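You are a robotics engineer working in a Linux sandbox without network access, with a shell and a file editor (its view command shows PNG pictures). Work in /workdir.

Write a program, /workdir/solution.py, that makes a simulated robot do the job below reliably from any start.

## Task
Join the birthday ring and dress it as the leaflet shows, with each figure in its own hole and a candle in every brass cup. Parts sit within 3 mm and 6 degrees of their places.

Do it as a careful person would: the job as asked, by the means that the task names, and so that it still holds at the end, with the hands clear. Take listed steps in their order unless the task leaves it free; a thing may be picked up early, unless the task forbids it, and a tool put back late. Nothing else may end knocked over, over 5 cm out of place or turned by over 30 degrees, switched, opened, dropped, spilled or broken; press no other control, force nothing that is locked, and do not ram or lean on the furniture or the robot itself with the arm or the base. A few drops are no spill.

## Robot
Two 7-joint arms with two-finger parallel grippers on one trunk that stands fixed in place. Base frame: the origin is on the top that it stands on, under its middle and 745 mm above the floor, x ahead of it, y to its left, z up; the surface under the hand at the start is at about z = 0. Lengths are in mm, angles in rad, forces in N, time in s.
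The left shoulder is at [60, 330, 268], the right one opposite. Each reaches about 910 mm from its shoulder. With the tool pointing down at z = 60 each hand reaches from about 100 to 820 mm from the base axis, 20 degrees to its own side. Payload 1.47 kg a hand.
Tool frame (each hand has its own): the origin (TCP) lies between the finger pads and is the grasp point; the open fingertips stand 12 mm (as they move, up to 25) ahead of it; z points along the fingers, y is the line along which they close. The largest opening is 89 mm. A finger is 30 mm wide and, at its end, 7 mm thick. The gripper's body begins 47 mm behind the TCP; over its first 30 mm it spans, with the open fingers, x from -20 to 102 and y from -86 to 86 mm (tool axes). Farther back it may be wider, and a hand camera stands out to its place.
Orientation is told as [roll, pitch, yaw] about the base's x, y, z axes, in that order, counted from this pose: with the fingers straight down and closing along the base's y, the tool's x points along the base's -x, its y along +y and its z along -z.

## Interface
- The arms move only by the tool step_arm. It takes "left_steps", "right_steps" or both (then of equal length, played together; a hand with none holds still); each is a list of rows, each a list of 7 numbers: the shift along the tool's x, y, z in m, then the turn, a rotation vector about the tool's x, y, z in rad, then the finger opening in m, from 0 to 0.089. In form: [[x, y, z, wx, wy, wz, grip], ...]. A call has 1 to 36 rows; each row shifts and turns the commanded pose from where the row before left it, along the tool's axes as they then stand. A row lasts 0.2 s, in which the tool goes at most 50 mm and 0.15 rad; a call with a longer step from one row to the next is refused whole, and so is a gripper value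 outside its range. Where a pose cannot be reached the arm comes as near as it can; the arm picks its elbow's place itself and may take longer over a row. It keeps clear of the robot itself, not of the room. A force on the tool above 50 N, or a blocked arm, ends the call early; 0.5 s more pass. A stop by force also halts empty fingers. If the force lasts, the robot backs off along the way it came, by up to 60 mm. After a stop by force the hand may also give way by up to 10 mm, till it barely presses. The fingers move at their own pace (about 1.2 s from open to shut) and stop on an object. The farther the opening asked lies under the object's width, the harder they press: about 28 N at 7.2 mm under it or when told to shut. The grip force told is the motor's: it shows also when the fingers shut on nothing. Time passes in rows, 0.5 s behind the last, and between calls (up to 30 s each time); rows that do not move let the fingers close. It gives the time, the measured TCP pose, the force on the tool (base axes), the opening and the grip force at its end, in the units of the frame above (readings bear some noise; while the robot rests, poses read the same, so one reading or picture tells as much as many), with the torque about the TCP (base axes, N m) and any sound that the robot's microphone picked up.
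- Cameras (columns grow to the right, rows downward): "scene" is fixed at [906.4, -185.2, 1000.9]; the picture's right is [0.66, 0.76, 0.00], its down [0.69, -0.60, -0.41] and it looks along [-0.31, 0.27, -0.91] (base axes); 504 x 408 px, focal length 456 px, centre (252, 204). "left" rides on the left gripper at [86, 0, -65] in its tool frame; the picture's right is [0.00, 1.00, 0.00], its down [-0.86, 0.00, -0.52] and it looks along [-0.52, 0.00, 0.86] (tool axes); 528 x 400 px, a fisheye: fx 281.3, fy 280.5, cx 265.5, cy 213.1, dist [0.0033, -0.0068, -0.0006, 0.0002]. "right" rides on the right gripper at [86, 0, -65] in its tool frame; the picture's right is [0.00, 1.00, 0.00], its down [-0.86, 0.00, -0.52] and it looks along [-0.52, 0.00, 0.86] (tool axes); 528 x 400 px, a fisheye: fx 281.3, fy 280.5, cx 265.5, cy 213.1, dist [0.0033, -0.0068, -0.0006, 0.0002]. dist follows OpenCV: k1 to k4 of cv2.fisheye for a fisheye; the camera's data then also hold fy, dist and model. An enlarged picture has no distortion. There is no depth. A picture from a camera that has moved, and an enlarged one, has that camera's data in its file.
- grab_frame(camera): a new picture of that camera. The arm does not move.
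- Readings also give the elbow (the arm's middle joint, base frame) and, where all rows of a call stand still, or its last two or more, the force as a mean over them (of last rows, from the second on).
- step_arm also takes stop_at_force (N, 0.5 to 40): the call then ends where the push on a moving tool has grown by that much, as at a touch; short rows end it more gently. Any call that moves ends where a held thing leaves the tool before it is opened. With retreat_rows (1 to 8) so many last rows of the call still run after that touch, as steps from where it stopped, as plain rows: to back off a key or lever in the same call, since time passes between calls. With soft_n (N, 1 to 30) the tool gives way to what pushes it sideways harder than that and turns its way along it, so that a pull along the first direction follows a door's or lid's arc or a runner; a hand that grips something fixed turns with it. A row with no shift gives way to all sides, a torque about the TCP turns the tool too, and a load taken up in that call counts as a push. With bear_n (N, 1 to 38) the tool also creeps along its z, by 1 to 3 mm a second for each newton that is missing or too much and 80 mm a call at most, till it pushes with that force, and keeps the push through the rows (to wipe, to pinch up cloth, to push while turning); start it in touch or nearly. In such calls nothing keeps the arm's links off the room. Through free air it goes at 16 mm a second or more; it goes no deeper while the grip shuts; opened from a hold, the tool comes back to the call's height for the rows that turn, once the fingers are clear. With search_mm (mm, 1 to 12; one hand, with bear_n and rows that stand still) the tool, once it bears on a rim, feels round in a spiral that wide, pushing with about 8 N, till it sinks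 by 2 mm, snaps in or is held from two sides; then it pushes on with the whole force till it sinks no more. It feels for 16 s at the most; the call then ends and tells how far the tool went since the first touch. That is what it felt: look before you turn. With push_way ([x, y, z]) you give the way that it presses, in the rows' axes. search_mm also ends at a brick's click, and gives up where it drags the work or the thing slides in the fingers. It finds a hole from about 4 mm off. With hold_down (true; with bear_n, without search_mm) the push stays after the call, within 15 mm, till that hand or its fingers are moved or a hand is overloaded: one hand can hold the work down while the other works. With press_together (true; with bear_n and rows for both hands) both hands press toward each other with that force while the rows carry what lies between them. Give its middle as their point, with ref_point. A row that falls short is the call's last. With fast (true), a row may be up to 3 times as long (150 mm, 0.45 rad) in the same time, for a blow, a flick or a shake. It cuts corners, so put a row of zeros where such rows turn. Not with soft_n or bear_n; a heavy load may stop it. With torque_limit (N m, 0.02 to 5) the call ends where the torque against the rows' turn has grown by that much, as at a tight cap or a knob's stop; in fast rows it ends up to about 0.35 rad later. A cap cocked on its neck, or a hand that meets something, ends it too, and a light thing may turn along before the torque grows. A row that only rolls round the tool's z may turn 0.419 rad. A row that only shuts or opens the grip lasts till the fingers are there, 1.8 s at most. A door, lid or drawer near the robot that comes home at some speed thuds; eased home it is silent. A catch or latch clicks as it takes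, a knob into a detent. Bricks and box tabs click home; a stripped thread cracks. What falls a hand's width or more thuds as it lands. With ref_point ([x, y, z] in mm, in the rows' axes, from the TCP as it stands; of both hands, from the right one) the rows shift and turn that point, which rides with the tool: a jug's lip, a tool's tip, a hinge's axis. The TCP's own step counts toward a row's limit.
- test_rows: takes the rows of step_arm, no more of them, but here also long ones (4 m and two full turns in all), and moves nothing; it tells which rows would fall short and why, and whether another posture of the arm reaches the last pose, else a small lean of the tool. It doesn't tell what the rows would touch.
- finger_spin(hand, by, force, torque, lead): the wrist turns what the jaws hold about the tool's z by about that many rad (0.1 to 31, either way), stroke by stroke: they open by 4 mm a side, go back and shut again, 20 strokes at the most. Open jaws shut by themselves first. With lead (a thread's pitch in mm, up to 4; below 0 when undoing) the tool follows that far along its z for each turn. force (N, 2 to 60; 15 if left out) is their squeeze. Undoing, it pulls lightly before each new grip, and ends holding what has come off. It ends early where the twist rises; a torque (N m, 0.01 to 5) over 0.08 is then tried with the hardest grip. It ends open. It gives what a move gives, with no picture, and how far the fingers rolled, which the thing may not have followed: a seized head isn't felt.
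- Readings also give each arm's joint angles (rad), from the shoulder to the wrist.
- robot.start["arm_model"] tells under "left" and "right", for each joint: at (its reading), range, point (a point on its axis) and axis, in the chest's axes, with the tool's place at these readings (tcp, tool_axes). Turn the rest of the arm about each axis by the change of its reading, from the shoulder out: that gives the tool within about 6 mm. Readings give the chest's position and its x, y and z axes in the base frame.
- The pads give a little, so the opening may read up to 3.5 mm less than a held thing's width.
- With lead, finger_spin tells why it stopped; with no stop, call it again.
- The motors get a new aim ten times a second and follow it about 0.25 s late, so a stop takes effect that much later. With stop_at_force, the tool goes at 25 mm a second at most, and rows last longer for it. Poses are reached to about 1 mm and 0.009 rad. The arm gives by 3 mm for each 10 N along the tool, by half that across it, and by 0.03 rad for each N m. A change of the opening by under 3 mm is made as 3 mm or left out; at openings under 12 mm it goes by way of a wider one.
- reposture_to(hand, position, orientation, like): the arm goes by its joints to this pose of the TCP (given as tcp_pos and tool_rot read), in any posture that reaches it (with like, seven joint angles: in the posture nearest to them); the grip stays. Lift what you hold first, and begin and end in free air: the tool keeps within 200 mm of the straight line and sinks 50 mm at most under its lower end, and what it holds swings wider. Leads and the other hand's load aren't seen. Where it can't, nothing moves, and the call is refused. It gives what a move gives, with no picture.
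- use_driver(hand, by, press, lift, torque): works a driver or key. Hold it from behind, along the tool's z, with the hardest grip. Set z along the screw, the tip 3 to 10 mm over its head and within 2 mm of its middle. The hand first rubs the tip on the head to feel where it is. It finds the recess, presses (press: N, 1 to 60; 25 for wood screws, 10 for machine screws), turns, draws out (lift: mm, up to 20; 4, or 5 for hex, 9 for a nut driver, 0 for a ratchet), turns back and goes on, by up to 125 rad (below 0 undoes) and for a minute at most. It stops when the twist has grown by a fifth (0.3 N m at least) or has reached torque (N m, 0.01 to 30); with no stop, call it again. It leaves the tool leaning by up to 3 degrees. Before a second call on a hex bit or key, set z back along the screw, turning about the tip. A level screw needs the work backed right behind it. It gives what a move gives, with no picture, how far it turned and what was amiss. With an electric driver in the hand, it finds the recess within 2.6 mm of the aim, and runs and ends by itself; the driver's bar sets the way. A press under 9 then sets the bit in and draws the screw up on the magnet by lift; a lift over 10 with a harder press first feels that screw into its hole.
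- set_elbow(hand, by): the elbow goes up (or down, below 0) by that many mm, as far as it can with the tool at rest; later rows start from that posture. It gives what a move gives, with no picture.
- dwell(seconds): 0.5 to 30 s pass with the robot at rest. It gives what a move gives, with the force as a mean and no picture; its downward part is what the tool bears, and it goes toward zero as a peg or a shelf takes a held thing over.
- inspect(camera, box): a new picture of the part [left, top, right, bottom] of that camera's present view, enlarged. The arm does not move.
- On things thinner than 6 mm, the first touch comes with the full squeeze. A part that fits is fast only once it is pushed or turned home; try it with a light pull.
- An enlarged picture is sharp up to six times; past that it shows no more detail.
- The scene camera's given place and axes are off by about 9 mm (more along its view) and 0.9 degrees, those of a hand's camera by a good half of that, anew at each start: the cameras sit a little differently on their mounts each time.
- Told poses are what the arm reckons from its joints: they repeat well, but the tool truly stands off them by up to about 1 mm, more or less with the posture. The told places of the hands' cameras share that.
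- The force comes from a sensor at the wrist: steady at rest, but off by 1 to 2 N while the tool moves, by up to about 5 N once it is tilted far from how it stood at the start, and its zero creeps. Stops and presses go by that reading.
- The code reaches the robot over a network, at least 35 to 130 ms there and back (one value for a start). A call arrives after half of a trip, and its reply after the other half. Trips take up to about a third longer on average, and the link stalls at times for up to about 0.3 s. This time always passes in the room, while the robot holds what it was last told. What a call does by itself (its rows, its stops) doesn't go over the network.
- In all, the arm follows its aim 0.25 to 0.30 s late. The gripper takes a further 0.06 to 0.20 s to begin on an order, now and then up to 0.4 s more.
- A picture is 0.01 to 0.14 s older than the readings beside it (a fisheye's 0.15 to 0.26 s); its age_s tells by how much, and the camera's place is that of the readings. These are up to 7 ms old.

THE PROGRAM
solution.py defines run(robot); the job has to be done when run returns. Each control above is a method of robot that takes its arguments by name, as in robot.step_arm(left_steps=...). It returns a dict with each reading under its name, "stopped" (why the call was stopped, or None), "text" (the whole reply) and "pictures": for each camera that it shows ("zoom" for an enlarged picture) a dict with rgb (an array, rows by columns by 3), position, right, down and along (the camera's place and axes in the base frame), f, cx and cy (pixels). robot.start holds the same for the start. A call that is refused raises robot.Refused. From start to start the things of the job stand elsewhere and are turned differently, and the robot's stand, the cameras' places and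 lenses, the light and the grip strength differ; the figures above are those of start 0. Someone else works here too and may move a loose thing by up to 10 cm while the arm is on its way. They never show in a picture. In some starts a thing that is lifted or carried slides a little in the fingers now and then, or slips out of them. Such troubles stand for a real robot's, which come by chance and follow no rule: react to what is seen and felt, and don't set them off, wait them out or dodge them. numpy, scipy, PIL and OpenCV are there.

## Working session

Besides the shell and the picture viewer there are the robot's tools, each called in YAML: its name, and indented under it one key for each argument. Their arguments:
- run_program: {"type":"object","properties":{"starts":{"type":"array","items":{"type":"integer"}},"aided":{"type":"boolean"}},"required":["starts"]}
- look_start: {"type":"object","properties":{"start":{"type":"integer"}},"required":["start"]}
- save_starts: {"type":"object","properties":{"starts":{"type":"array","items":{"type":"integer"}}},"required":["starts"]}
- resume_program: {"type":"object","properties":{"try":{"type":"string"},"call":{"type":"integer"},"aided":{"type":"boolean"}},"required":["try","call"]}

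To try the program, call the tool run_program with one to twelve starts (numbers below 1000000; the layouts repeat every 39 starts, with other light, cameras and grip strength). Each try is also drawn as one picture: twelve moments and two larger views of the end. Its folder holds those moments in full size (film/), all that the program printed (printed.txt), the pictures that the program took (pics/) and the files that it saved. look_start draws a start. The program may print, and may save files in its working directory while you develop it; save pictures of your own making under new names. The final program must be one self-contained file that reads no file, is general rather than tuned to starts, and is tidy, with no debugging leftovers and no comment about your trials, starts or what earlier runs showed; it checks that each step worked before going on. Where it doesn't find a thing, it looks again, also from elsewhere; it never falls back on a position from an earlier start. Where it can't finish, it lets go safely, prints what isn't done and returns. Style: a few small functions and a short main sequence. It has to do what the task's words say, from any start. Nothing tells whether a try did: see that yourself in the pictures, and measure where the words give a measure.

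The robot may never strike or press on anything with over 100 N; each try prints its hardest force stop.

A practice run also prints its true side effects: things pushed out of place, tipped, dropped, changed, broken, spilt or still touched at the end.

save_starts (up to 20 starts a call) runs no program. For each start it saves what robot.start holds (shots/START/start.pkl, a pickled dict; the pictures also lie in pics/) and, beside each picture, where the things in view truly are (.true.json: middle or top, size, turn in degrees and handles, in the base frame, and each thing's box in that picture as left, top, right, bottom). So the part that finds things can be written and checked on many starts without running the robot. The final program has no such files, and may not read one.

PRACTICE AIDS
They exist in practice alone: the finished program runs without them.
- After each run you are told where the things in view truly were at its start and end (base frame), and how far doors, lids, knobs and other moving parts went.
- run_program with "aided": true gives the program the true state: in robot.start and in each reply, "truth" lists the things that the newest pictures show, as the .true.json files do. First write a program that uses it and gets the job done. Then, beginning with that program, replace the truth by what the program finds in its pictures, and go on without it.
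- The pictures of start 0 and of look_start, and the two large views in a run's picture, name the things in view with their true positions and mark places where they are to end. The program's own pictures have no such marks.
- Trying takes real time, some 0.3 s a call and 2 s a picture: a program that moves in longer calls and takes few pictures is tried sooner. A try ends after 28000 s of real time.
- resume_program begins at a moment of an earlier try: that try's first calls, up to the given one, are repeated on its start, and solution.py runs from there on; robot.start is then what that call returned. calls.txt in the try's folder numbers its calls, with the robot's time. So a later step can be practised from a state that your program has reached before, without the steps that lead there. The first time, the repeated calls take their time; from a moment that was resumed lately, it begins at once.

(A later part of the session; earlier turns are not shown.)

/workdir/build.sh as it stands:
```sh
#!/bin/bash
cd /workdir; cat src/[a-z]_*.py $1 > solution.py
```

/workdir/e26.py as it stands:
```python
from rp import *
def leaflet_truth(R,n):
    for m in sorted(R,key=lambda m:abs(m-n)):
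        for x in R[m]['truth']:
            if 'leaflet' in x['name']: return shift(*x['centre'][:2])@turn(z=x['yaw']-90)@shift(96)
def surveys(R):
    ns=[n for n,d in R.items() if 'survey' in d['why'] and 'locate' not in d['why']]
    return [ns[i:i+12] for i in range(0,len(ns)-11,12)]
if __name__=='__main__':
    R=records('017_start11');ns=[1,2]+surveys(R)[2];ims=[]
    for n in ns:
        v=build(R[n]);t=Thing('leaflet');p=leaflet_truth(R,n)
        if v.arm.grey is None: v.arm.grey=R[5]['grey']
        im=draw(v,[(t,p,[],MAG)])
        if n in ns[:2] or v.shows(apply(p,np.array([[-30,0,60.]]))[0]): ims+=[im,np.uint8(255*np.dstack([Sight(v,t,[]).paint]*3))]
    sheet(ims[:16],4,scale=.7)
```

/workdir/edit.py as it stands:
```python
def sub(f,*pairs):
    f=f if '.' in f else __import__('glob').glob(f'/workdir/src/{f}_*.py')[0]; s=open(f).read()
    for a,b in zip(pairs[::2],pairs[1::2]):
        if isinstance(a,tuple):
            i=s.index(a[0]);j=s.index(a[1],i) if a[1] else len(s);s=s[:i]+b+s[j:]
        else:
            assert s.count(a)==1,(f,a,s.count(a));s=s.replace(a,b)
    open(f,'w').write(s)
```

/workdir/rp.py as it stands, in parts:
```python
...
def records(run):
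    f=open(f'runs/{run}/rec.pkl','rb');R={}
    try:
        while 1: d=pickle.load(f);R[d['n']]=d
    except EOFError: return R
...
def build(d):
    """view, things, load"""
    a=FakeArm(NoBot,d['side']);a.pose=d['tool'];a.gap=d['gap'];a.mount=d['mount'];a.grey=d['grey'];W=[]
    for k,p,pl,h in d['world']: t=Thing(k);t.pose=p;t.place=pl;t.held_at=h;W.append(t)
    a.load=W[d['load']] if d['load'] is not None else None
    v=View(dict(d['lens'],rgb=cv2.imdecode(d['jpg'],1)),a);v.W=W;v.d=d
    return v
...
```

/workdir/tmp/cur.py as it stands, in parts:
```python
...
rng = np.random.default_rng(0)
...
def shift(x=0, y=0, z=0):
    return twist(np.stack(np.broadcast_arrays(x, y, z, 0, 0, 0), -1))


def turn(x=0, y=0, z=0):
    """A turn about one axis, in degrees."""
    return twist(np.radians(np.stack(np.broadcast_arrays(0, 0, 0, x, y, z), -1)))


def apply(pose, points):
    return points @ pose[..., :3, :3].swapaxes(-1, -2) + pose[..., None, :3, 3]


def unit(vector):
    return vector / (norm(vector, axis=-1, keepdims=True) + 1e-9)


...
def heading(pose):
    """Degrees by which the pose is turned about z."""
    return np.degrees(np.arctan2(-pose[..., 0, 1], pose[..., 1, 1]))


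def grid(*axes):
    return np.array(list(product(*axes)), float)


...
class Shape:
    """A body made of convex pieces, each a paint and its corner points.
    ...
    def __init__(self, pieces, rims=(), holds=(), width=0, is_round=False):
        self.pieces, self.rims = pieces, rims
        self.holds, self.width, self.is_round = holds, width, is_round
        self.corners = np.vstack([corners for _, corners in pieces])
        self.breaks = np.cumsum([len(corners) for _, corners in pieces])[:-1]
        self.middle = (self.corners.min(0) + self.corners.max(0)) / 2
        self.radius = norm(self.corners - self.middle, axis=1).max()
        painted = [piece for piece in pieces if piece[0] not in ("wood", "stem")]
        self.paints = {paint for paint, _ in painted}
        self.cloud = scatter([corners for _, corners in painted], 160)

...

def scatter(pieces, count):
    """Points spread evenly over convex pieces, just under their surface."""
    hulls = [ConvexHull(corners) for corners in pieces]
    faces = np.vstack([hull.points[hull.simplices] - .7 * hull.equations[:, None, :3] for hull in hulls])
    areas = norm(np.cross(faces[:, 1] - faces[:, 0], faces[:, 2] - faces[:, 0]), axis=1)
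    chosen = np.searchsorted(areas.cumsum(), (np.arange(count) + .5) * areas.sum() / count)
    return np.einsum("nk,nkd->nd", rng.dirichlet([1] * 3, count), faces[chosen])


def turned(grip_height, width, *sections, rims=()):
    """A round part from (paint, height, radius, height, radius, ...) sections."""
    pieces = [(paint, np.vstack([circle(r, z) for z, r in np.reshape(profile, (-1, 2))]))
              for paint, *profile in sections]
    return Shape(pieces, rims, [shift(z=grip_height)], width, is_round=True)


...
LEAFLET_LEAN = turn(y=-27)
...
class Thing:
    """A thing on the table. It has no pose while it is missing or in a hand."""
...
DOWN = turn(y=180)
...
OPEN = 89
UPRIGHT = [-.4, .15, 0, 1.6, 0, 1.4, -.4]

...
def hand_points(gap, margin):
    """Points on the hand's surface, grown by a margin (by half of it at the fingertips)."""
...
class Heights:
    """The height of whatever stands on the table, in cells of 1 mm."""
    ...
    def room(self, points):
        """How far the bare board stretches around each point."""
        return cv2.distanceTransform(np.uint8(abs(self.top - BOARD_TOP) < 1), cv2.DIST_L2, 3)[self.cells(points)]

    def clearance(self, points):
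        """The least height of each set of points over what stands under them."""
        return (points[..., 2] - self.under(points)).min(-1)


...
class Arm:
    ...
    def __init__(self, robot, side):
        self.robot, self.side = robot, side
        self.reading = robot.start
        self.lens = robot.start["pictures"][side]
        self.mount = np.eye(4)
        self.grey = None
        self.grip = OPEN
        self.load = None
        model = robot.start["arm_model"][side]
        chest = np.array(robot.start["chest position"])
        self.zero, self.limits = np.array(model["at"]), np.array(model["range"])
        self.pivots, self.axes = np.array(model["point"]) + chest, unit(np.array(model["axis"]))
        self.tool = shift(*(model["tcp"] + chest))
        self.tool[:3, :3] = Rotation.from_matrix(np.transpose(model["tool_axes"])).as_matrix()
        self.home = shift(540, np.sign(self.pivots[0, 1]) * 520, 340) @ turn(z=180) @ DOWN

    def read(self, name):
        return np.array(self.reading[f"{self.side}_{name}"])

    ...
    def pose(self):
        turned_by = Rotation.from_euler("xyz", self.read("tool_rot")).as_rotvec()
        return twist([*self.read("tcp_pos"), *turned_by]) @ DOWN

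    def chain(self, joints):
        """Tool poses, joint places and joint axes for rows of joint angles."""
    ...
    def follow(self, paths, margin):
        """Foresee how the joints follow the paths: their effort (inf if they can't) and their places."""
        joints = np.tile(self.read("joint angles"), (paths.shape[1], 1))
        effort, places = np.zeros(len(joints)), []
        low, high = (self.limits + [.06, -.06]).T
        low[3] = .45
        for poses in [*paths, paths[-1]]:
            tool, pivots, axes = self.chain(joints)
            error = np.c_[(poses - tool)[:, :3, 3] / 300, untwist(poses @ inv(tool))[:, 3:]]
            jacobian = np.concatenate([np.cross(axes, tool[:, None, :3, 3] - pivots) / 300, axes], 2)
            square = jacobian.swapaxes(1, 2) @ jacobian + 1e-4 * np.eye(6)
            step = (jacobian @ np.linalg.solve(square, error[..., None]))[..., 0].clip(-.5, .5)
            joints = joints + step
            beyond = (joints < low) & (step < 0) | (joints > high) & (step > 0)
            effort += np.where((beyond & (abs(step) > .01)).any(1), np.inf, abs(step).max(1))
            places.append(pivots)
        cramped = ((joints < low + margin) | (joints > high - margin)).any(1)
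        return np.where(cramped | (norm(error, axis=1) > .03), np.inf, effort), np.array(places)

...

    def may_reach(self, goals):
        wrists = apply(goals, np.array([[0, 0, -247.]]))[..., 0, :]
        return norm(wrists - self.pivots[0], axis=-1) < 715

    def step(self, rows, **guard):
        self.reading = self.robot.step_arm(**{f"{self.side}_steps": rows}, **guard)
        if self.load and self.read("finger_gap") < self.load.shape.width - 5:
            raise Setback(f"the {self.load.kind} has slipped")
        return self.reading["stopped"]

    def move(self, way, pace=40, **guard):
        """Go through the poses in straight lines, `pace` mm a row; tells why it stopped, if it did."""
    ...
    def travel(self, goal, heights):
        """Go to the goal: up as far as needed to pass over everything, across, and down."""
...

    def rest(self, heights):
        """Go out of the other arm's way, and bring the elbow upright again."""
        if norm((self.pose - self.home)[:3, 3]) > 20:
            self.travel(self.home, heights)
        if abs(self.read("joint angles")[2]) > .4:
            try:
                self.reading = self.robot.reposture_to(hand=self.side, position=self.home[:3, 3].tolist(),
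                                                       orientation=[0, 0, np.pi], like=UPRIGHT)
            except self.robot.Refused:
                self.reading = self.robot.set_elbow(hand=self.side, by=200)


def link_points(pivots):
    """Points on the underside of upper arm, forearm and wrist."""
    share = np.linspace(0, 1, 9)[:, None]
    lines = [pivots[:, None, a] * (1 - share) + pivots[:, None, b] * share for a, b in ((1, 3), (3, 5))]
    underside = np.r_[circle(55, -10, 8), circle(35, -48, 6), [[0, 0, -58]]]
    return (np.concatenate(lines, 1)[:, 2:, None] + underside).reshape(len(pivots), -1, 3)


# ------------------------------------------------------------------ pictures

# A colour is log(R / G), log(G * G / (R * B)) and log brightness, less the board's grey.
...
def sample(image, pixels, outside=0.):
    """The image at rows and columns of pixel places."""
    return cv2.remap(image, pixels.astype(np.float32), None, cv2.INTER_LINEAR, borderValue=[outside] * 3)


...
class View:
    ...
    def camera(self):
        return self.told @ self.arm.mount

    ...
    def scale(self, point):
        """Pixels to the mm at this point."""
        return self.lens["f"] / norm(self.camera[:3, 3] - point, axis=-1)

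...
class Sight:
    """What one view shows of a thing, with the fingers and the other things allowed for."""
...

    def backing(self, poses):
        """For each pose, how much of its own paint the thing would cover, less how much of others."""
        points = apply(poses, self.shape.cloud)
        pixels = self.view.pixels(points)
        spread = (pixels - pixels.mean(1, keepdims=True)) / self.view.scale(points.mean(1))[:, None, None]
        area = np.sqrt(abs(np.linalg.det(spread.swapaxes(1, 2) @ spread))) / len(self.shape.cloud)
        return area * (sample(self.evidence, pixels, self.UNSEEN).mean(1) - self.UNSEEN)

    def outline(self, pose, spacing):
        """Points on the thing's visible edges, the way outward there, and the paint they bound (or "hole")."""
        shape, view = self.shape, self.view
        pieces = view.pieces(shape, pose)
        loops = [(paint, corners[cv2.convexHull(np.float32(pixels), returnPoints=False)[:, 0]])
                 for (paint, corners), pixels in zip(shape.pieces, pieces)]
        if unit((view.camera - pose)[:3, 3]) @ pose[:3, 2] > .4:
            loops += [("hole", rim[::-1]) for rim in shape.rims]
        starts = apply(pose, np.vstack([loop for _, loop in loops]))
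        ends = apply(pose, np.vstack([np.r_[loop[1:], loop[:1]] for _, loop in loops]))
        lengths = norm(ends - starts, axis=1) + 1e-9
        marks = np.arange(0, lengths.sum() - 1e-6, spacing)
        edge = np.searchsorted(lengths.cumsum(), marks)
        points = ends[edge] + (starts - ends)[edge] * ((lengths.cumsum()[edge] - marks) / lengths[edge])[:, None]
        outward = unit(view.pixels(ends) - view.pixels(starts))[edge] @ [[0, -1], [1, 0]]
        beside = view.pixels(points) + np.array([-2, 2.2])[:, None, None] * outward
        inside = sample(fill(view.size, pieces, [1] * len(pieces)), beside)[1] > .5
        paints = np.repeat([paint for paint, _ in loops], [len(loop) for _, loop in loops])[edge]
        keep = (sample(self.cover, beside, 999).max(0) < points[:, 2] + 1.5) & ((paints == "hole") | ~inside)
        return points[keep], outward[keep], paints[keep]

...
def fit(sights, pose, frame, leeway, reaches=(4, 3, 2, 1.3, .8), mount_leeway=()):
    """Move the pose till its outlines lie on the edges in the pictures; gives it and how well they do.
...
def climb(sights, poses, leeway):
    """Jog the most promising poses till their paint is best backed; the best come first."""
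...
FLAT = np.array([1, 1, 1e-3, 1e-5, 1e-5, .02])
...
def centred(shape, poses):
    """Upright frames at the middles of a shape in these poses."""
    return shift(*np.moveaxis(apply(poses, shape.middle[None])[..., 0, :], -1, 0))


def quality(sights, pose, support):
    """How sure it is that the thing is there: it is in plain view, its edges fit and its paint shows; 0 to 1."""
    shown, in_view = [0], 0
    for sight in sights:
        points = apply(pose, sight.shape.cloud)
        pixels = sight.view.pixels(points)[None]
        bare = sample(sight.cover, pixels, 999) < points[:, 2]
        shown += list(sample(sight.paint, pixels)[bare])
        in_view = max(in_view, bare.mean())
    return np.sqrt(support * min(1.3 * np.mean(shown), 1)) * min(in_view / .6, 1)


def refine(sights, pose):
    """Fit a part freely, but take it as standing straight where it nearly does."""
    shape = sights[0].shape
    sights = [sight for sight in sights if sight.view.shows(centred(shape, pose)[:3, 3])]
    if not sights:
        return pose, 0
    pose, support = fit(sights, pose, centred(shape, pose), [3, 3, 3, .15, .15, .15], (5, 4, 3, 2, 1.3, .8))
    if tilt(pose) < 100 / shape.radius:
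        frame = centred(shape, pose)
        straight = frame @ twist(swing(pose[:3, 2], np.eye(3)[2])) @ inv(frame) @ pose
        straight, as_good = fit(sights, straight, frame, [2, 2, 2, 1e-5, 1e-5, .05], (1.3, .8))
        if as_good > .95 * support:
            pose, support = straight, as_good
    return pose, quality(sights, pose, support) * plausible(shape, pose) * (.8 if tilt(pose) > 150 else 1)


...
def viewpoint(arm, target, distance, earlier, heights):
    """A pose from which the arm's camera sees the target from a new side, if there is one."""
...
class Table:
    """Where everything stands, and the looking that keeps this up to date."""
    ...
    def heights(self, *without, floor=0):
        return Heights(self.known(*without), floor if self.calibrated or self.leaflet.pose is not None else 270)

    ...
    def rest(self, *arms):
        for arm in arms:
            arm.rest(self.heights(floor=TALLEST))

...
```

```bash
cd /workdir && export OMP_NUM_THREADS=1 && cp -r src tmp/src_017 && python - <<'E'
from edit import sub
sub('b','UPRIGHT = [-.4, .15, 0, 1.6, 0, 1.4, -.4]','HOME = np.array([.4, .1, -.8, 1.65, .07, 1.4, -.4])',
"""        self.home = shift(540, np.sign(self.pivots[0, 1]) * 520, 340) @ turn(z=180) @ DOWN
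""","""        self.home = self.chain(HOME[None])[0][0]
""",
"""        low[3] = .45
""","""        low[[0, 3]] = -.2, .45  # keeps the shoulder's housing off the leaflet, and the elbow bent
""",
("    def may_reach(","    def step("),'''    def may_reach(self, goals):
        """Whether the goals, and the room for hovering over them, lie in the arm's own part of the room."""
        wrists = apply(goals, np.array([[0, 0, -247.]]))[..., 0, :] - self.pivots[0]
        above = wrists + np.maximum(160 - goals[..., 2, 3:], 0) * [0, 0, 1]
        inward = -np.sign(self.pivots[0, 1]) * np.array([wrists[..., 1], goals[..., 1, 3] - self.pivots[0, 1] - 70])
        return (norm(above, axis=-1) < 710) & (norm(wrists[..., :2], axis=-1) > 230) & (inward.max(0) < 590)

''',
("    def rest(","def link_points"),'''    def rest(self, heights):
        """Go home by the joints, in short stages; rise first where a stage would pass too low."""
        for _ in range(12):
            joints = self.read("joint angles")
            stages = abs((HOME - joints) / [.8, .8, .8, .8, .8, .8, 2]).max()
            if stages < .15:
                return
            way = np.linspace(joints, joints + (HOME - joints) / np.ceil(stages), 12)
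            path = self.chain(way)[0]
            lack = 10 - heights.clearance(apply(path, hand_points(int(self.grip), 10))).min()
            if lack > 0:
                self.move([shift(z=lack + 15) @ self.pose])
                continue
            angles = Rotation.from_matrix((path[-1] @ DOWN)[:3, :3]).as_euler("xyz")
            try:
                self.reading = self.robot.reposture_to(hand=self.side, position=path[-1, :3, 3].tolist(),
                                                       orientation=angles.tolist(), like=way[-1].tolist())
            except self.robot.Refused:
                self.move(path)


''')
sub('d',("def quality(","def refine("),'''def quality(sights, pose, support):
    """How sure it is that the thing is there: its edges fit and its paint shows; 0 to 1."""
    shown = [0] * 10
    for sight in sights:
        points = apply(pose, sight.shape.cloud)
        pixels = sight.view.pixels(points)[None]
        shown += list(sample(sight.paint, pixels)[sample(sight.cover, pixels, 999) < points[:, 2]])
    return np.sqrt(support * min(1.3 * np.mean(shown), 1))


''')
E
cat > dev_rest.py <<'E'

def run(robot):
    T=Table(robot)
    class Spy:
        Refused=robot.Refused
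        def __getattr__(s,n):
            def f(**k):
                try: o=getattr(robot,n)(**k)
                except robot.Refused as e: print('REFUSED',n,str(e)[:200]); raise
                side=k.get('hand') or ('left' if 'left_steps' in k else 'right')
                if n=='reposture_to': print('  rep',round(o['time'],1),np.round(np.array(o[side+'_joint angles'])-k['like'],2).tolist(),o['stopped'])
                else: print('  ',n,round(o['time'],1),o['stopped'])
                return o
            return f
    for a in T.arms: a.robot=Spy()
    T.rest(*T.arms)
    for k in range(8):
        a=T.arms[k%2];H=Heights([],150)
        for j in range(2):
            p=viewpoint(a,np.array([rng.uniform(450,700),rng.uniform(-250,250),60]),250,[],H)
            if p is None: continue
            try: a.travel(p,H)
            except Setback as e: print(e)
        print(a.side,a.pose[:3,3].round(),a.read('joint angles').round(1))
        a.rest(H)
E
./build.sh dev_rest.py
```

```text
(no output)
```

run_program:
  starts: [12]

```text
start 12: the program ran to its end; ended at 84 s after 38 calls; force stops 0; side effects: none; picture: runs/018_start12/film.png
truly, at the start (base frame, mm): yellow ring quarter middle [469.0, -265.0, 19.0], turned 90.0 degrees; red ring quarter middle [612.0, -226.0, 19.0], turned -40.0 degrees; blue ring quarter middle [374.0, -265.0, 19.0], turned 90.0 degrees; brass candle cup middle [596.0, -27.0, 23.0], turned 166.0 degrees; brass candle cup middle [590.0, 152.0, 23.0], turned -85.0 degrees; brass candle cup middle [597.0, 259.0, 23.0], turned 147.0 degrees; brass candle cup middle [542.0, 317.0, 23.0], turned 0.0 degrees; birthday candle middle [370.0, 94.0, 49.0], turned 90.0 degrees; birthday candle middle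 [370.0, 148.0, 49.0], turned 90.0 degrees; birthday candle middle [370.0, 202.0, 49.0], turned 90.0 degrees; birthday candle middle [370.0, 256.0, 49.0], turned 90.0 degrees; turned toadstool figure middle [422.0, 174.0, 38.0], turned -100.0 degrees; turned fir figure middle [331.0, 99.0, 44.0], turned -87.0 degrees; turned acorn figure middle [411.0, 334.0, 30.0], turned 7.0 degrees; turned gnome figure middle [478.0, 303.0, 45.0], turned -123.0 degrees; green ring quarter middle [375.0, -50.0, 19.0], turned 90.0 degrees
truly, at the end (base frame, mm): yellow ring quarter middle [469.0, -265.0, 19.0], turned 90.0 degrees; red ring quarter middle [612.0, -226.0, 19.0], turned -40.0 degrees; blue ring quarter middle [374.0, -265.0, 19.0], turned 90.0 degrees; brass candle cup middle [596.0, -27.0, 23.0], turned 166.0 degrees; brass candle cup middle [590.0, 152.0, 23.0], turned -85.0 degrees; brass candle cup middle [597.0, 259.0, 23.0], turned 147.0 degrees; brass candle cup middle [542.0, 317.0, 23.0], turned 0.0 degrees; birthday candle middle [370.0, 94.0, 49.0], turned 90.0 degrees; birthday candle middle [370.0, 148.0, 49.0], turned 90.0 degrees; birthday candle middle [370.0, 202.0, 49.0], turned 90.0 degrees; birthday candle middle [370.0, 256.0, 49.0], turned 90.0 degrees; turned toadstool figure middle [422.0, 174.0, 38.0], turned -100.0 degrees; turned fir figure middle [331.0, 99.0, 44.0], turned -87.0 degrees; turned acorn figure middle [411.0, 334.0, 30.0], turned 7.0 degrees; turned gnome figure middle [478.0, 303.0, 45.0], turned -123.0 degrees
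  rep 2.3 [-0.04, 0.0, 0.03, 0.0, 0.01, 0.0, -0.01] None
  rep 4.4 [-0.01, 0.0, 0.01, -0.0, 0.01, 0.0, -0.01] None
   step_arm 5.4 None
  rep 7.5 [-0.09, 0.0, 0.08, -0.0, 0.01, 0.0, -0.0] None
  rep 9.7 [-0.13, -0.01, 0.14, -0.0, -0.01, 0.0, 0.01] None
  rep 10.6 [-0.13, -0.01, 0.14, -0.0, -0.01, 0.0, 0.01] None
  rep 11.6 [-0.13, -0.01, 0.14, -0.0, -0.01, 0.0, 0.01] None
  rep 12.5 [-0.13, -0.01, 0.14, -0.0, -0.01, 0.0, 0.01] None
  rep 13.5 [-0.13, -0.01, 0.14, -0.0, -0.01, 0.0, 0.01] None
  rep 14.4 [-0.13, -0.01, 0.14, -0.0, -0.01, 0.0, 0.01] None
  rep 15.4 [-0.13, -0.01, 0.14, -0.0, -0.01, 0.0, 0.01] None
  rep 16.3 [-0.13, -0.01, 0.14, -0.0, -0.01, 0.0, 0.01] None
  rep 17.3 [-0.13, -0.01, 0.14, -0.0, -0.01, 0.0, 0.01] None
  rep 18.2 [-0.13, -0.01, 0.14, -0.0, -0.01, 0.0, 0.01] None
   step_arm 22.8 None
   step_arm 25.1 None
left [518.  -4. 243.] [ 0.8  0.3 -0.3  1.6  0.1  1.2 -1.2]
  rep 26.8 [-0.09, -0.01, 0.1, 0.01, -0.01, -0.0, 0.01] None
   step_arm 30.6 None
   step_arm 32.8 None
right [ 508. -149.  216.] [ 0.7  0.1 -0.3  2.   0.   1.1 -0.2]
  rep 34.9 [0.0, -0.0, 0.0, 0.0, -0.01, -0.0, 0.01] None
   step_arm 39.1 None
   step_arm 41.7 None
left [495. 159. 215.] [ 0.8  0.  -0.4  2.1  0.   1.1 -0.7]
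  rep 43.8 [-0.04, -0.01, 0.05, 0.01, -0.01, -0.0, 0.01] None
   step_arm 48.3 None
   step_arm 50.1 None
right [543. -80. 216.] [ 0.8  0.3 -0.4  1.8  0.1  1.1 -0.7]
  rep 51.5 [-0.09, -0.01, 0.09, 0.01, -0.01, -0.0, 0.01] None
   step_arm 55.8 None
   step_arm 57.8 None
left [602. 152. 241.] [ 0.7  0.4 -0.4  1.6  0.2  1.2 -0.3]
  rep 59.0 [-0.11, -0.02, 0.11, 0.01, -0.01, -0.01, 0.01] None
   step_arm 62.8 None
   step_arm 65.0 None
right [663.  55. 217.] [ 0.7  0.7 -0.2  1.3  0.3  0.9 -0.6]
  rep 66.4 [0.01, -0.01, -0.01, 0.01, 0.0, -0.01, -0.01] None
   step_arm 71.0 None
   step_arm 73.7 None
left [673. -44. 217.] [ 0.6  0.7 -0.2  1.1  0.4  1.1 -0.9]
  rep 75.3 [-0.04, -0.01, 0.04, 0.0, -0.0, -0.0, -0.0] None
   step_arm 80.3 None
   step_arm 83.1 None
right [ 563. -236.  233.] [ 0.6  0.2 -0.5  1.9  0.1  1.1 -0.3]
  rep 84.4 [-0.09, -0.01, 0.09, 0.01, -0.01, -0.0, 0.0] None
```

```bash
cd /workdir && export OMP_NUM_THREADS=1 && python - <<'E'
from edit import sub
sub('b','HOME = np.array([.4, .1, -.8, 1.65, .07, 1.4, -.4])','HOME = np.array([.5, .1, -.9, 1.65, .07, 1.4, -.4])',
("            stages = abs(","            path = self.chain(way)"),'''            if norm((self.pose - self.home)[:3, 3]) < 30 and abs(HOME - joints).max() < .3:
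                return
            stages = np.ceil(abs((HOME - joints) / [.8, .8, .8, .8, .8, .8, 2]).max())
            way = np.linspace(joints, joints + (HOME - joints) / stages, 12)
''')
sub('a',('    "leaflet": Shape(','    **{paint: quarter'),'''    "leaflet": Shape([("paper", apply(LEAFLET_LEAN, grid((-2, 0), (y, y + 70), (low, high))))
                      for y in range(-210, 210, 70) for low, high in pairwise(np.linspace(0, 297 ** .6, 12) ** (1 / .6))]),
''','from itertools import product','from itertools import pairwise, product')
E
python --version; python e26.py
```

```text
Python 3.13.15
```

View /workdir/tmp/a.png

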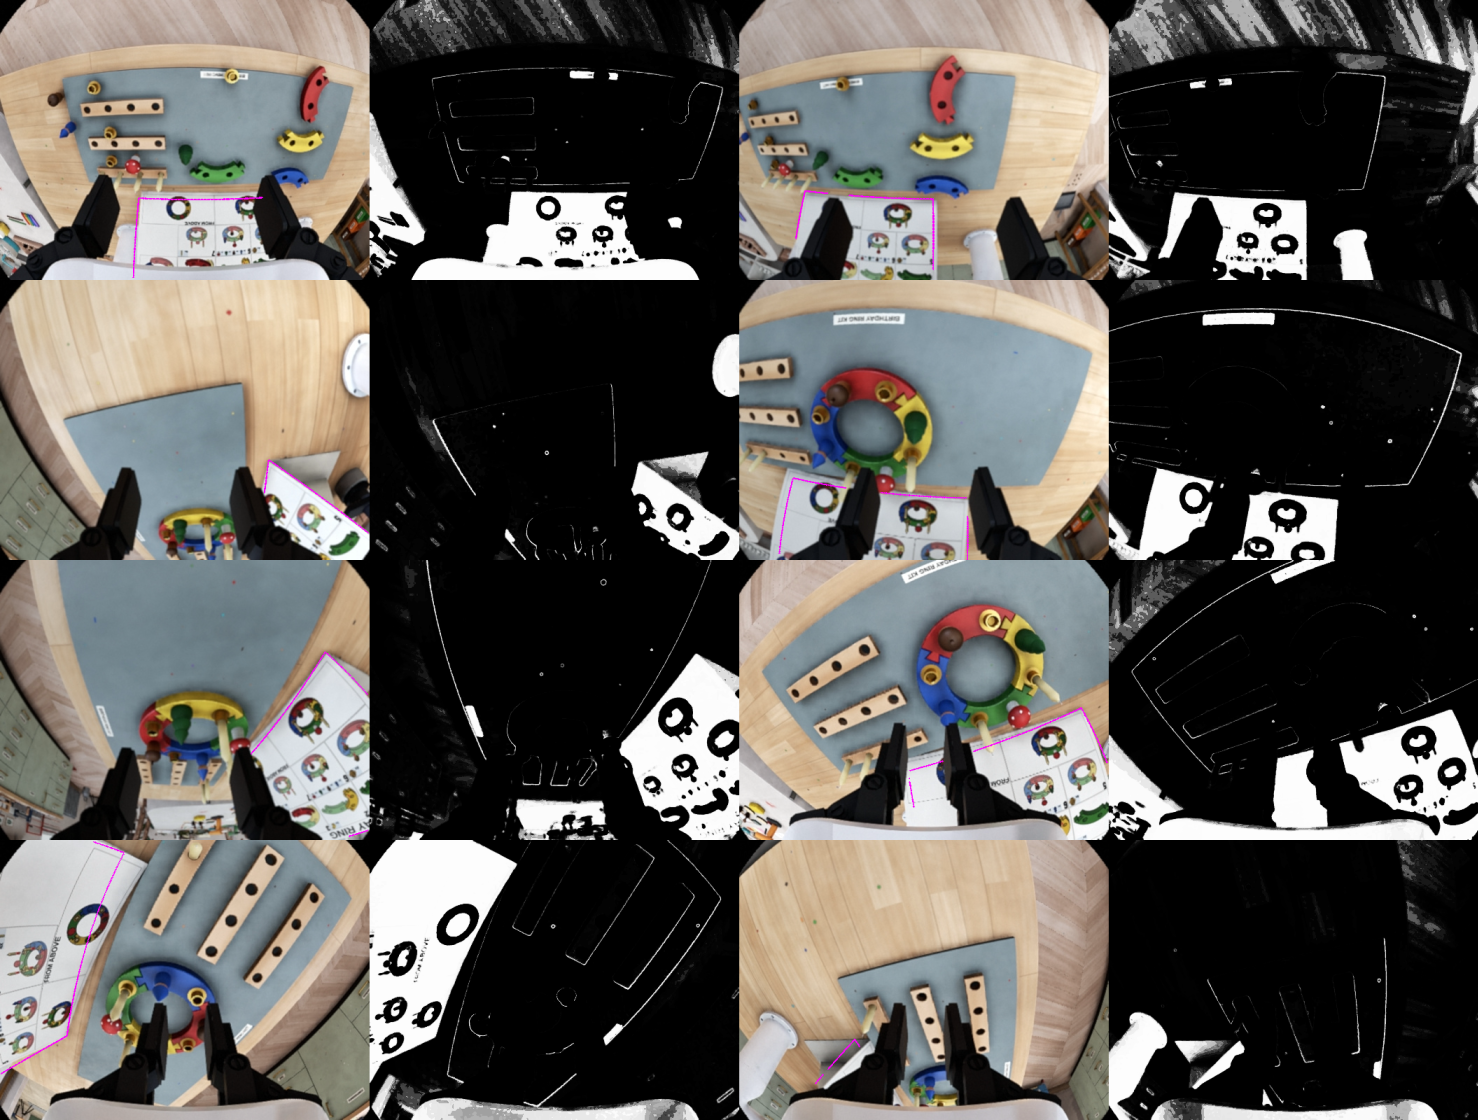

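```bash
cd /workdir && export OMP_NUM_THREADS=1 && cat > e28.py <<'E'
from e26 import *
from multiprocessing import Pool
def sets(s):
    R=records(f'017_start{s}');out=[]
    for ns in [[1,2]]+surveys(R)[:3]:
        V=[build(R[n]) for n in ns]
        for v in V:
            if v.arm.grey is None: v.arm.grey=next(d['grey'] for d in R.values() if d['side']==v.arm.side and d['grey'] is not None)
        out.append((V,R[ns[-1]+1]['world'][0][1] if ns[-1]+1 in R else V[0].W[0].pose,leaflet_truth(R,ns[0])))
    return out
def f(p): return '-' if p is None else f'{p[0,3]:.0f},{p[1,3]:.0f},{heading(p):.1f}'
def one(s):
    cv2.setNumThreads(1);o=[]
    for V,board,tr in sets(s):
        t=Thing('leaflet');S=[Sight(v,t,[]) for v in V]
        x, y, yaw = grid(range(-360, -140, 20), range(-240, 240, 20), (-20, -10, 0, 10, 20)).T
        t0=time.time();c=climb(S,board@shift(x,y)@turn(z=yaw),2*FLAT*[8,8,1,1,1,1])[0]
        p,sup=fit(S,c,centred(t.shape,c),5*FLAT,(16,10,6,4,3))
        o.append(f'T {f(tr)} c {f(c)} p {f(p)} s{sup:.2f}')
    return f'{s}: '+'\n    '.join(o)
if __name__=='__main__':
    for o in Pool(2).imap(one,[0,1,5,7,8,9,11,12,13,14,19,27]): print(o,flush=True)
E
python e28.py
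```

```text
0: T 320,-34,8.0 c 297,-66,3.7 p 307,-45,7.5 s0.42
    T 320,-34,8.0 c 313,-24,7.8 p 316,-35,7.8 s0.44
    T 320,-34,8.0 c 312,-37,3.6 p 318,-34,8.0 s0.41
    T 320,-34,8.0 c 260,-38,3.3 p 256,-44,3.3 s0.12
1: T 276,-29,7.0 c 250,-0,21.1 p 266,-13,16.6 s0.25
    T 276,-29,7.0 c 270,-20,6.4 p 273,-28,6.6 s0.35
    T 276,-29,7.0 c 268,-24,4.7 p 272,-28,6.9 s0.33
    T 276,-29,7.0 c 267,-31,0.5 p 266,-28,3.8 s0.22
5: T 381,0,-0.0 c 368,-11,-5.7 p 377,1,-0.7 s0.44
    T 381,0,-0.0 c 371,-30,-6.2 p 377,-11,-1.5 s0.29
    T 381,0,-0.0 c 355,-3,4.2 p 361,2,5.5 s0.18
    T 381,0,-0.0 c 315,-16,-17.5 p 321,-7,-17.1 s0.13
7: T 381,0,-0.0 c 359,-32,-10.9 p 373,-0,0.2 s0.72
    T 381,0,-0.0 c 376,-0,-1.4 p 379,-1,-0.1 s0.46
    T 381,0,-0.0 c 377,5,0.0 p 379,-2,-0.2 s0.47
    T 381,0,-0.0 c 373,12,0.6 p 379,-1,-0.4 s0.46
8: T 399,-51,-1.0 c 390,-32,8.5 p 392,-48,2.1 s0.25
    T 399,-51,-1.0 c 395,-44,-1.2 p 398,-51,-1.2 s0.40
    T 399,-51,-1.0 c 337,-62,-14.3 p 342,-59,-15.8 s0.13
    T 399,-51,-1.0 c 394,-49,-2.9 p 398,-51,-1.3 s0.47
9: T - c 382,5,-3.9 p 390,8,1.2 s0.47
    T - c 388,-15,-5.1 p 389,1,-0.4 s0.32
11: T 275,56,-1.0 c 192,100,-1.8 p 194,89,-6.6 s0.14
    T 275,56,-1.0 c 264,54,-8.1 p 273,56,-1.0 s0.61
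    T 275,56,-1.0 c 270,74,0.3 p 280,55,-3.1 s0.57
    T 275,56,-1.0 c 291,36,-11.2 p 294,54,-6.8 s0.35
12: T 284,-37,2.0 c 265,-12,14.5 p 282,-38,1.7 s0.55
    T 284,-37,2.0 c 278,-31,1.7 p 282,-37,1.8 s0.33
    T 285,-37,2.0 c 273,-41,-4.0 p 276,-37,-0.3 s0.26
13: T 272,-38,5.0 c 204,-57,22.2 p 202,-52,25.5 s0.15
    T 272,-38,5.0 c 240,-52,11.4 p 242,-43,13.8 s0.13
    T 272,-38,5.0 c 274,-31,7.0 p 277,-37,6.6 s0.41
    T 287,-35,9.0 c 281,-51,3.5 p 285,-35,9.0 s0.44
14: T 381,-57,-0.0 c 370,-72,-7.8 p 372,-61,-0.5 s0.47
    T 381,-57,-0.0 c 377,-68,-1.1 p 379,-59,-0.3 s0.48
    T 381,-57,-0.0 c 377,-48,1.3 p 379,-59,-0.5 s0.44
19: T 325,-38,1.0 c 234,-16,20.2 p 223,1,25.8 s0.17
    T 325,-38,1.0 c 318,-33,0.6 p 322,-37,1.0 s0.42
    T 325,-38,1.0 c 316,-39,-4.0 p 322,-37,1.0 s0.36
    T 325,-38,1.0 c 321,-29,1.0 p 322,-37,1.0 s0.45
27: T 386,51,-2.0 c 372,79,11.6 p 384,55,0.8 s0.31
    T 386,51,-2.0 c 384,58,-2.4 p 386,52,-1.6 s0.41
    T 386,51,-2.0 c 383,59,-1.4 p 384,52,-1.8 s0.43
    T 386,51,-2.0 c 301,68,-25.7 p 297,67,-27.8 s0.14
```

```bash
cd /workdir && export OMP_NUM_THREADS=1 && python - <<'E'
from edit import sub
sub('c',"""        return area * (sample(self.evidence, pixels, self.UNSEEN).mean(1) - self.UNSEEN)""",
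"""        return (area if self.shape.is_round else 1) * (sample(self.evidence, pixels, self.UNSEEN).mean(1) - self.UNSEEN)""")
E
cat > e28b.py <<'E'
from e28 import *
def one(s):
    cv2.setNumThreads(1);o=[]
    for V,board,tr in sets(s):
        t=Thing('leaflet');S=[Sight(v,t,[]) for v in V]
        x, y, yaw = grid(range(-360, -140, 20), range(-240, 240, 20), (-20, -10, 0, 10, 20)).T
        c=climb(S,board@shift(x,y)@turn(z=yaw),2*FLAT*[8,8,1,1,1,1])[0]
        p,sup=fit(S,c,centred(t.shape,c),EVAL[0]*FLAT,EVAL[1])
        e=lambda p:f(p) if tr is None else f(inv(tr)@p)
        o.append(f'{e(c)} > {e(p)} s{sup:.2f}')
    return f'{s}: '+' | '.join(o)
EVAL=eval(sys.argv[1])
if __name__=='__main__':
    for o in Pool(2).imap(one,[0,1,5,7,8,9,11,12,13,14,19,27]): print(o,flush=True)
E
python e28b.py "5,(16,10,6,4,3)"
```

```text
0: -28,-27,-4.4 > -15,-10,-0.5 s0.42 | -5,9,-0.3 > -4,-1,-0.2 s0.44 | -4,6,-0.8 > -2,0,-0.0 s0.41 | -16,20,10.3 > -14,16,9.2 s0.13
1: -21,43,16.9 > -12,23,12.4 s0.23 | -4,9,-0.3 > -3,2,-0.4 s0.35 | -7,7,-2.1 > -4,1,-0.1 s0.33 | 0,3,0.6 > 3,2,1.8 s0.31
5: -15,-11,-5.1 > -4,1,-0.7 s0.43 | -9,-32,-6.3 > -4,-11,-1.5 s0.29 | -2,9,0.1 > -1,-0,-0.2 s0.41 | -8,-3,-5.7 > -2,0,0.1 s0.41
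7: -21,-32,-11.1 > -8,-0,0.2 s0.71 | -6,-1,-3.8 > -2,-1,-0.1 s0.46 | -3,6,0.5 > -2,-2,-0.2 s0.47 | -5,6,0.1 > -2,-1,-0.4 s0.46
8: -7,-39,-10.7 > -6,-22,-6.2 s0.33 | -4,7,-0.2 > -1,-0,-0.2 s0.40 | -2,9,0.1 > -2,-1,-0.3 s0.47 | -2,7,0.1 > -1,-1,-0.3 s0.48
9: 385,6,-3.4 > 390,8,1.3 s0.48 | 386,-16,-5.0 > 389,1,-0.5 s0.33
11: -84,42,-0.8 > -81,31,-5.6 s0.14 | -11,-3,-7.3 > -2,-0,-0.0 s0.61 | 2,-53,-7.8 > 3,-52,-2.1 s0.42 | 18,6,-5.8 > 19,-2,-5.7 s0.35
12: -18,26,12.5 > -2,-2,-0.2 s0.55 | -1,-14,-2.2 > -2,0,-0.2 s0.32 | -6,-18,-4.2 > -3,-1,0.5 s0.35
13: -72,-13,18.3 > -71,-8,20.6 s0.16 | -0,-15,-3.2 > 0,-1,0.3 s0.38 | 3,8,2.4 > 5,-0,1.6 s0.41 | -4,7,0.2 > -2,0,0.0 s0.44
14: -12,-12,-7.8 > -9,-4,-0.7 s0.47 | -3,-11,-0.8 > -2,-2,-0.3 s0.48 | -5,-1,-0.6 > -2,-2,-0.5 s0.44
19: -32,-46,-11.1 > -23,-38,-8.8 s0.17 | -5,11,0.9 > -3,1,0.0 s0.42 | -9,-2,-5.3 > -3,1,0.0 s0.36 | -3,11,0.3 > -3,2,-0.0 s0.45
27: -15,28,13.6 > -2,4,2.8 s0.31 | -67,1,-18.6 > -62,3,-16.4 s0.18 | -7,-1,-4.7 > -2,1,0.0 s0.42 | -1,30,3.4 > -2,23,0.4 s0.33
```

```bash
cd /workdir && export OMP_NUM_THREADS=1 && cat > e28c.py <<'E'
from e28 import *
import cur
N=LEAFLET_LEAN[:3,0]
cl=apply(LEAFLET_LEAN,np.c_[np.zeros(K:=int(sys.argv[2])),(np.arange(K)*.618034%1-.5)*420,(np.arange(K)+.5)/K*297])
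def backing(self,poses):
    pts=apply(poses,cl);ray=self.view.camera[:3,3]-pts;d=norm(ray,axis=-1)
    w=abs((ray*(poses[:,:3,:3]@N)[:,None]).sum(-1))/d**3*1e5
    return (w*(sample(self.evidence,self.view.pixels(pts),self.UNSEEN)-self.UNSEEN)).mean(1)
Sight.backing=backing
def one(s):
    cv2.setNumThreads(1);o=[]
    for V,board,tr in sets(s):
        t=Thing('leaflet');S=[Sight(v,t,[]) for v in V]
        x, y, yaw = grid(range(-360, -140, 20), range(-240, 240, 20), (-20, -10, 0, 10, 20)).T
        c=climb(S,board@shift(x,y)@turn(z=yaw),2*FLAT*[8,8,1,1,1,1])[0]
        p,sup=fit(S,c,centred(t.shape,c),EVAL[0]*FLAT,EVAL[1])
        e=lambda p:f(p) if tr is None else f(inv(tr)@p)
        o.append(f'{e(c)} > {e(p)} s{sup:.2f}')
    return f'{s}: '+' | '.join(o)
EVAL=eval(sys.argv[1])
if __name__=='__main__':
    for o in Pool(2).imap(one,[0,1,5,7,8,9,11,12,13,14,19,27]): print(o,flush=True)
E
time python e28c.py "5,(16,10,6,4,3)" 400
```

```text
0: -8,-9,0.5 > -13,-8,0.4 s0.40 | 3,1,-2.1 > -4,-1,-0.2 s0.44 | 0,-1,-1.6 > -2,0,-0.0 s0.41 | 0,-1,-1.4 > -2,-0,-0.3 s0.41
1: 3,-1,0.8 > 1,3,-0.0 s0.72 | -1,3,-0.6 > -3,2,-0.4 s0.35 | -1,3,-0.8 > -4,1,-0.1 s0.33 | 6,4,1.2 > 3,2,1.9 s0.31
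5: -3,-9,-0.1 > -7,-6,0.4 s0.42 | 14,197,20.0 > 4,208,22.0 s0.21 | -0,1,-0.1 > -1,-0,-0.1 s0.41 | 2,-2,-1.1 > -2,0,0.1 s0.41
7: -10,-3,-0.9 > -8,-0,0.2 s0.72 | 31,179,8.9 > 38,184,3.6 s0.18 | 2,1,-1.5 > -2,-2,-0.2 s0.47 | 1,1,0.1 > -2,-1,-0.4 s0.46
8: 8,-2,-3.0 > 3,-1,-0.3 s0.54 | -3,-3,-0.6 > -1,-0,-0.2 s0.40 | 18,-80,-19.0 > 21,-78,-16.7 s0.13 | 3,-1,-0.8 > -1,-1,-0.3 s0.48
9: 382,7,0.0 > 391,8,1.3 s0.47 | 396,14,1.2 > 392,12,0.9 s0.46
11: -0,-4,-1.8 > -2,-8,-0.7 s0.32 | -3,16,-0.5 > -2,-0,-0.0 s0.61 | 25,-242,-19.0 > 20,-237,-20.0 s0.08 | 23,2,-7.0 > 19,-2,-5.7 s0.35
12: -1,-3,4.6 > -2,-2,-0.4 s0.54 | 2,2,-0.5 > -2,0,-0.2 s0.33 | 0,-1,0.1 > -3,-1,0.5 s0.35
13: 13,-14,-1.2 > 13,-18,-4.2 s0.44 | 1,-2,0.9 > 0,-1,0.3 s0.38 | 9,-0,0.7 > 5,-0,1.6 s0.40 | 17,-89,-18.3 > 13,-88,-20.4 s0.15
14: -11,-3,0.2 > -9,-3,0.1 s0.47 | 23,-13,-10.3 > 21,-13,-10.5 s0.12 | 2,1,-0.7 > -2,-2,-0.5 s0.44
19: -6,4,1.5 > -12,3,0.9 s0.47 | 42,-30,-0.7 > 47,-29,-2.1 s0.18 | -4,-3,-1.7 > -3,1,0.0 s0.36 | -1,-1,-2.6 > -3,2,-0.0 s0.45
27: -1,-0,-1.2 > 2,2,0.5 s0.54 | -1,0,0.2 > -0,1,0.4 s0.41 | -2,2,0.2 > -2,1,0.2 s0.43 | 28,5,13.2 > 18,6,10.8 s0.12
real	1m53.882s
user	3m32.839s
sys	0m7.827s
```

```bash
cd /workdir && export OMP_NUM_THREADS=1 && cat e14.py; (time python e23.py 0 1 4 7 13 19 26 27 32 38) > tmp/e23_before.txt 2>&1; cat tmp/e23_before.txt | cut -c1-330
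```

```text
from e12 import *
from multiprocessing import Pool
def one(s):
    cv2.setNumThreads(1)
    arms,V=loadviews(s);W=truthworld(s);out=[];ims=[]
    for h,a in arms.items(): a.mount,a.grey=M[s,h]
    for tag in sorted({v.tag for v in V if v.tag.startswith('close')}):
        P=np.array(tag.split()[1:],float);C=[v for v in V if v.tag==tag];sh=[]
        for t in W[2:]:
            if t.kind=='leaflet' or norm((t.middle-P)[:2])>55: continue
            t0=time.time();S=[Sight(v,t,[o for o in W if o is not t and o.ok]) for v in C]
            pose,q=search_near(S,np.array(t.centre)+rng.normal(0,2,3),5)
            n=Thing(t.kind);n.pose=pose;sh.append(n)
            if pose is None: out.append(f'{t.kind} none');continue
            e=norm(n.middle-t.centre);da=tilt(pose)-t.tilt
            out.append(f"{'!!' if e>4 or abs(da)>6 else ''}{t.kind[:4]}{t.tilt} {q:.2f} {e:.1f}/{da:.0f}")
        ims+=[overlay(v,sh) for v in C]
    sheet(ims,4,f'tmp/c{s}.png',.7)
    return f'{s} '+' | '.join(out)
if __name__=='__main__':
    for o in Pool(2).imap(one,[int(a) for a in sys.argv[1:]] or STARTS): print(o)
0 n12 46s yel 0.79|red 0.84|blu 0.81|toa 0.90|fir 0.85|aco 0.84|gno 0.90|cup 0.78|cup 0.76|cup 0.75|cup 0.72|can 0.82|can 0.83|can 0.89|can 0.91
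1 n12 53s yel 0.88|red 0.86|blu 0.90|toa 0.81|fir 0.78|aco 0.84|gno 0.84|cup 0.76|cup 0.74|cup 0.70|cup 0.72|can 0.79|can 0.79|can 0.84|can 0.84
4 n12 83s yel 0.85|red 0.78|blu 0.89|toa 0.79|fir 0.82|aco 0.74|gno 0.64!569/-30,0.61,0.59,0.37!590/7|cup 0.69!3/126|cup 0.72|cup 0.67,0.66!3/99,0.40!303/139,0.40!302/109|cup 0.66!3/96,0.38!299/73,0.38!302/118,0.36!356/135|can 0.81|can 0.82|can 0.85|can 0.84
7 n12 46s yel 0.77|red 0.76|blu 0.85|toa 0.84|fir 0.82|aco 0.83|gno 0.82|cup 0.78|cup 0.75|cup 0.76|cup 0.70|can 0.81|can 0.85|can 0.90|can 0.88
13 n12 58s yel 0.87|red 0.87|blu 0.90|toa 0.78|fir 0.78|aco 0.86|gno 0.83|cup 0.80|cup 0.73!2/125|cup 0.75|cup 0.67,0.43!414/84,0.38!355/96,0.37!351/87,0.36!349/113|can 0.78|can 0.81|can 0.89|can 0.88
19 n12 62s yel 0.81|red 0.85|blu 0.74|toa 0.78|fir 0.82|aco 0.69|gno 0.84|cup 0.75|cup 0.72,0.65!4/-103|cup 0.71|cup 0.63,0.36!276/8,0.35!276/12|can 0.77|can 0.82|can 0.80|can 0.77
26 n12 80s yel 0.86|red 0.84|blu 0.85|toa 0.84|fir 0.81|aco 0.80|gno 0.78|cup 0.74,0.60|cup 0.70,0.67,0.60|cup 0.66,0.60,0.40!213/90,0.39!206/104|cup 0.60,0.58!252/93,0.55!253/86,0.48!208/95,0.35!203/101,0.35!206/86|can 0.78!10/0|can 0.80|can 0.85|can 0.84
27 n12 71s yel 0.81|red 0.80|blu 0.82|toa 0.82|fir 0.69|aco 0.74|gno 0.76|cup 0.71!4/9|cup 0.73|cup 0.68,0.65!3/109,0.44!417/8,0.36!468/89|cup 0.64,0.44!494/102,0.36!411/97|can 0.78|can 0.75|can 0.79|can 0.82
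32 n12 50s yel 0.88|red 0.88|blu 0.87|toa 0.85|fir 0.83|aco 0.88|gno 0.85|cup 0.78|cup 0.73|cup 0.71|cup 0.75|can 0.89|can 0.89|can 0.88|can 0.91
38 n12 53s yel 0.78|red 0.86|blu 0.90|toa 0.88|fir 0.83|aco 0.84|gno 0.70|cup 0.77|cup 0.75|cup 0.79|cup 0.72|can 0.89|can 0.87|can 0.89|can 0.89

real	5m16.732s
user	9m47.624s
sys	0m5.813s
```

```bash
cd /workdir && export OMP_NUM_THREADS=1 && python e14.py > tmp/e14_before.txt; python - <<'E'
from edit import sub
sub('a',"        self.cloud = scatter([corners for _, corners in painted], 160)","        self.cloud, self.normals = scatter([corners for _, corners in painted], max(160, int(1.5 * self.radius)))",
("def scatter(","def turned("),'''def scatter(pieces, count):
    """Points spread evenly over convex pieces, just under their surface, and the normals there."""
    hulls = [ConvexHull(corners) for corners in pieces]
    normals = np.vstack([hull.equations[:, :3] for hull in hulls])
    faces = np.vstack([hull.points[hull.simplices] for hull in hulls]) - .7 * normals[:, None]
    areas = norm(np.cross(faces[:, 1] - faces[:, 0], faces[:, 2] - faces[:, 0]), axis=1)
    chosen = np.searchsorted(areas.cumsum(), (np.arange(count) + .5) * areas.sum() / count)
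    return np.einsum("nk,nkd->nd", rng.dirichlet([1] * 3, count), faces[chosen]), normals[chosen]


''')
sub('c',("    def backing(self, poses):","    def outline("),'''    def backing(self, poses):
        """For each pose, how much of its own paint the thing would cover, less how much of others."""
        points = apply(poses, self.shape.cloud)
        rays = unit(self.view.camera[:3, 3] - points) @ poses[:, :3, :3]
        areas = abs((rays * self.shape.normals).sum(2)) * self.view.scale(points) ** 2
        return (areas * (sample(self.evidence, self.view.pixels(points), self.UNSEEN) - self.UNSEEN)).mean(1)

''')
E
python e14.py > tmp/e14_after.txt; cat tmp/e14_before.txt tmp/e14_after.txt | sort -n -s -k1,1 | cut -c1-260
```

```text
0 toad58 0.88 1.4/1
0 toad58 0.89 1.6/2
1 cup63 0.90 1.2/0
1 !!cup63 0.57 2.7/-63
4 cup8 0.89 1.1/-1 | gnom112 0.86 1.3/-0 | red18 0.90 1.6/-0
4 cup8 0.89 1.1/-1 | gnom112 0.87 1.3/0 | red18 0.91 1.6/-0
7 cup7 0.91 1.5/-0 | fir100 0.94 2.1/-0 | cup63 0.89 2.3/-0
7 cup7 0.91 1.5/-0 | fir100 0.94 2.0/-0 | !!cup63 0.56 3.6/-32
13 fir50 0.93 3.8/1
13 fir50 0.93 3.7/1
19 acor84 0.89 1.0/-0 | toad0 0.85 1.9/4 | cup7 0.84 0.8/1 | red12 0.96 0.5/-0 | cup109 0.93 0.9/1
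19 acor84 0.88 1.0/-0 | toad0 0.85 1.9/4 | cup7 0.84 0.8/1 | red12 0.96 0.5/-0 | cup109 0.93 0.9/1
26 cand4 0.89 0.9/-1 | cand0 0.88 1.4/0 | gnom70 0.93 1.5/-0 | cand4 0.83 0.8/-0 | cand0 0.89 1.6/0 | gnom70 0.92 1.6/-0
26 cand4 0.89 0.9/-1 | cand0 0.88 1.4/0 | gnom70 0.93 1.5/-0 | cand4 0.84 0.8/-1 | cand0 0.89 1.6/0 | gnom70 0.93 1.6/-0
27 fir100 0.90 1.7/-0 | !!cup0 0.43 9.5/87 | gnom59 0.93 1.8/1
27 fir100 0.91 1.7/-0 | cup0 0.47 2.0/0 | gnom59 0.93 1.8/1
32 fir56 0.92 1.2/0
32 fir56 0.92 1.2/0
38 gnom94 0.94 0.6/-0 | cup7 0.86 0.8/-1 | red15 0.95 0.8/0
38 gnom94 0.94 0.6/-0 | cup7 0.87 0.8/-1 | red15 0.95 0.8/0
```

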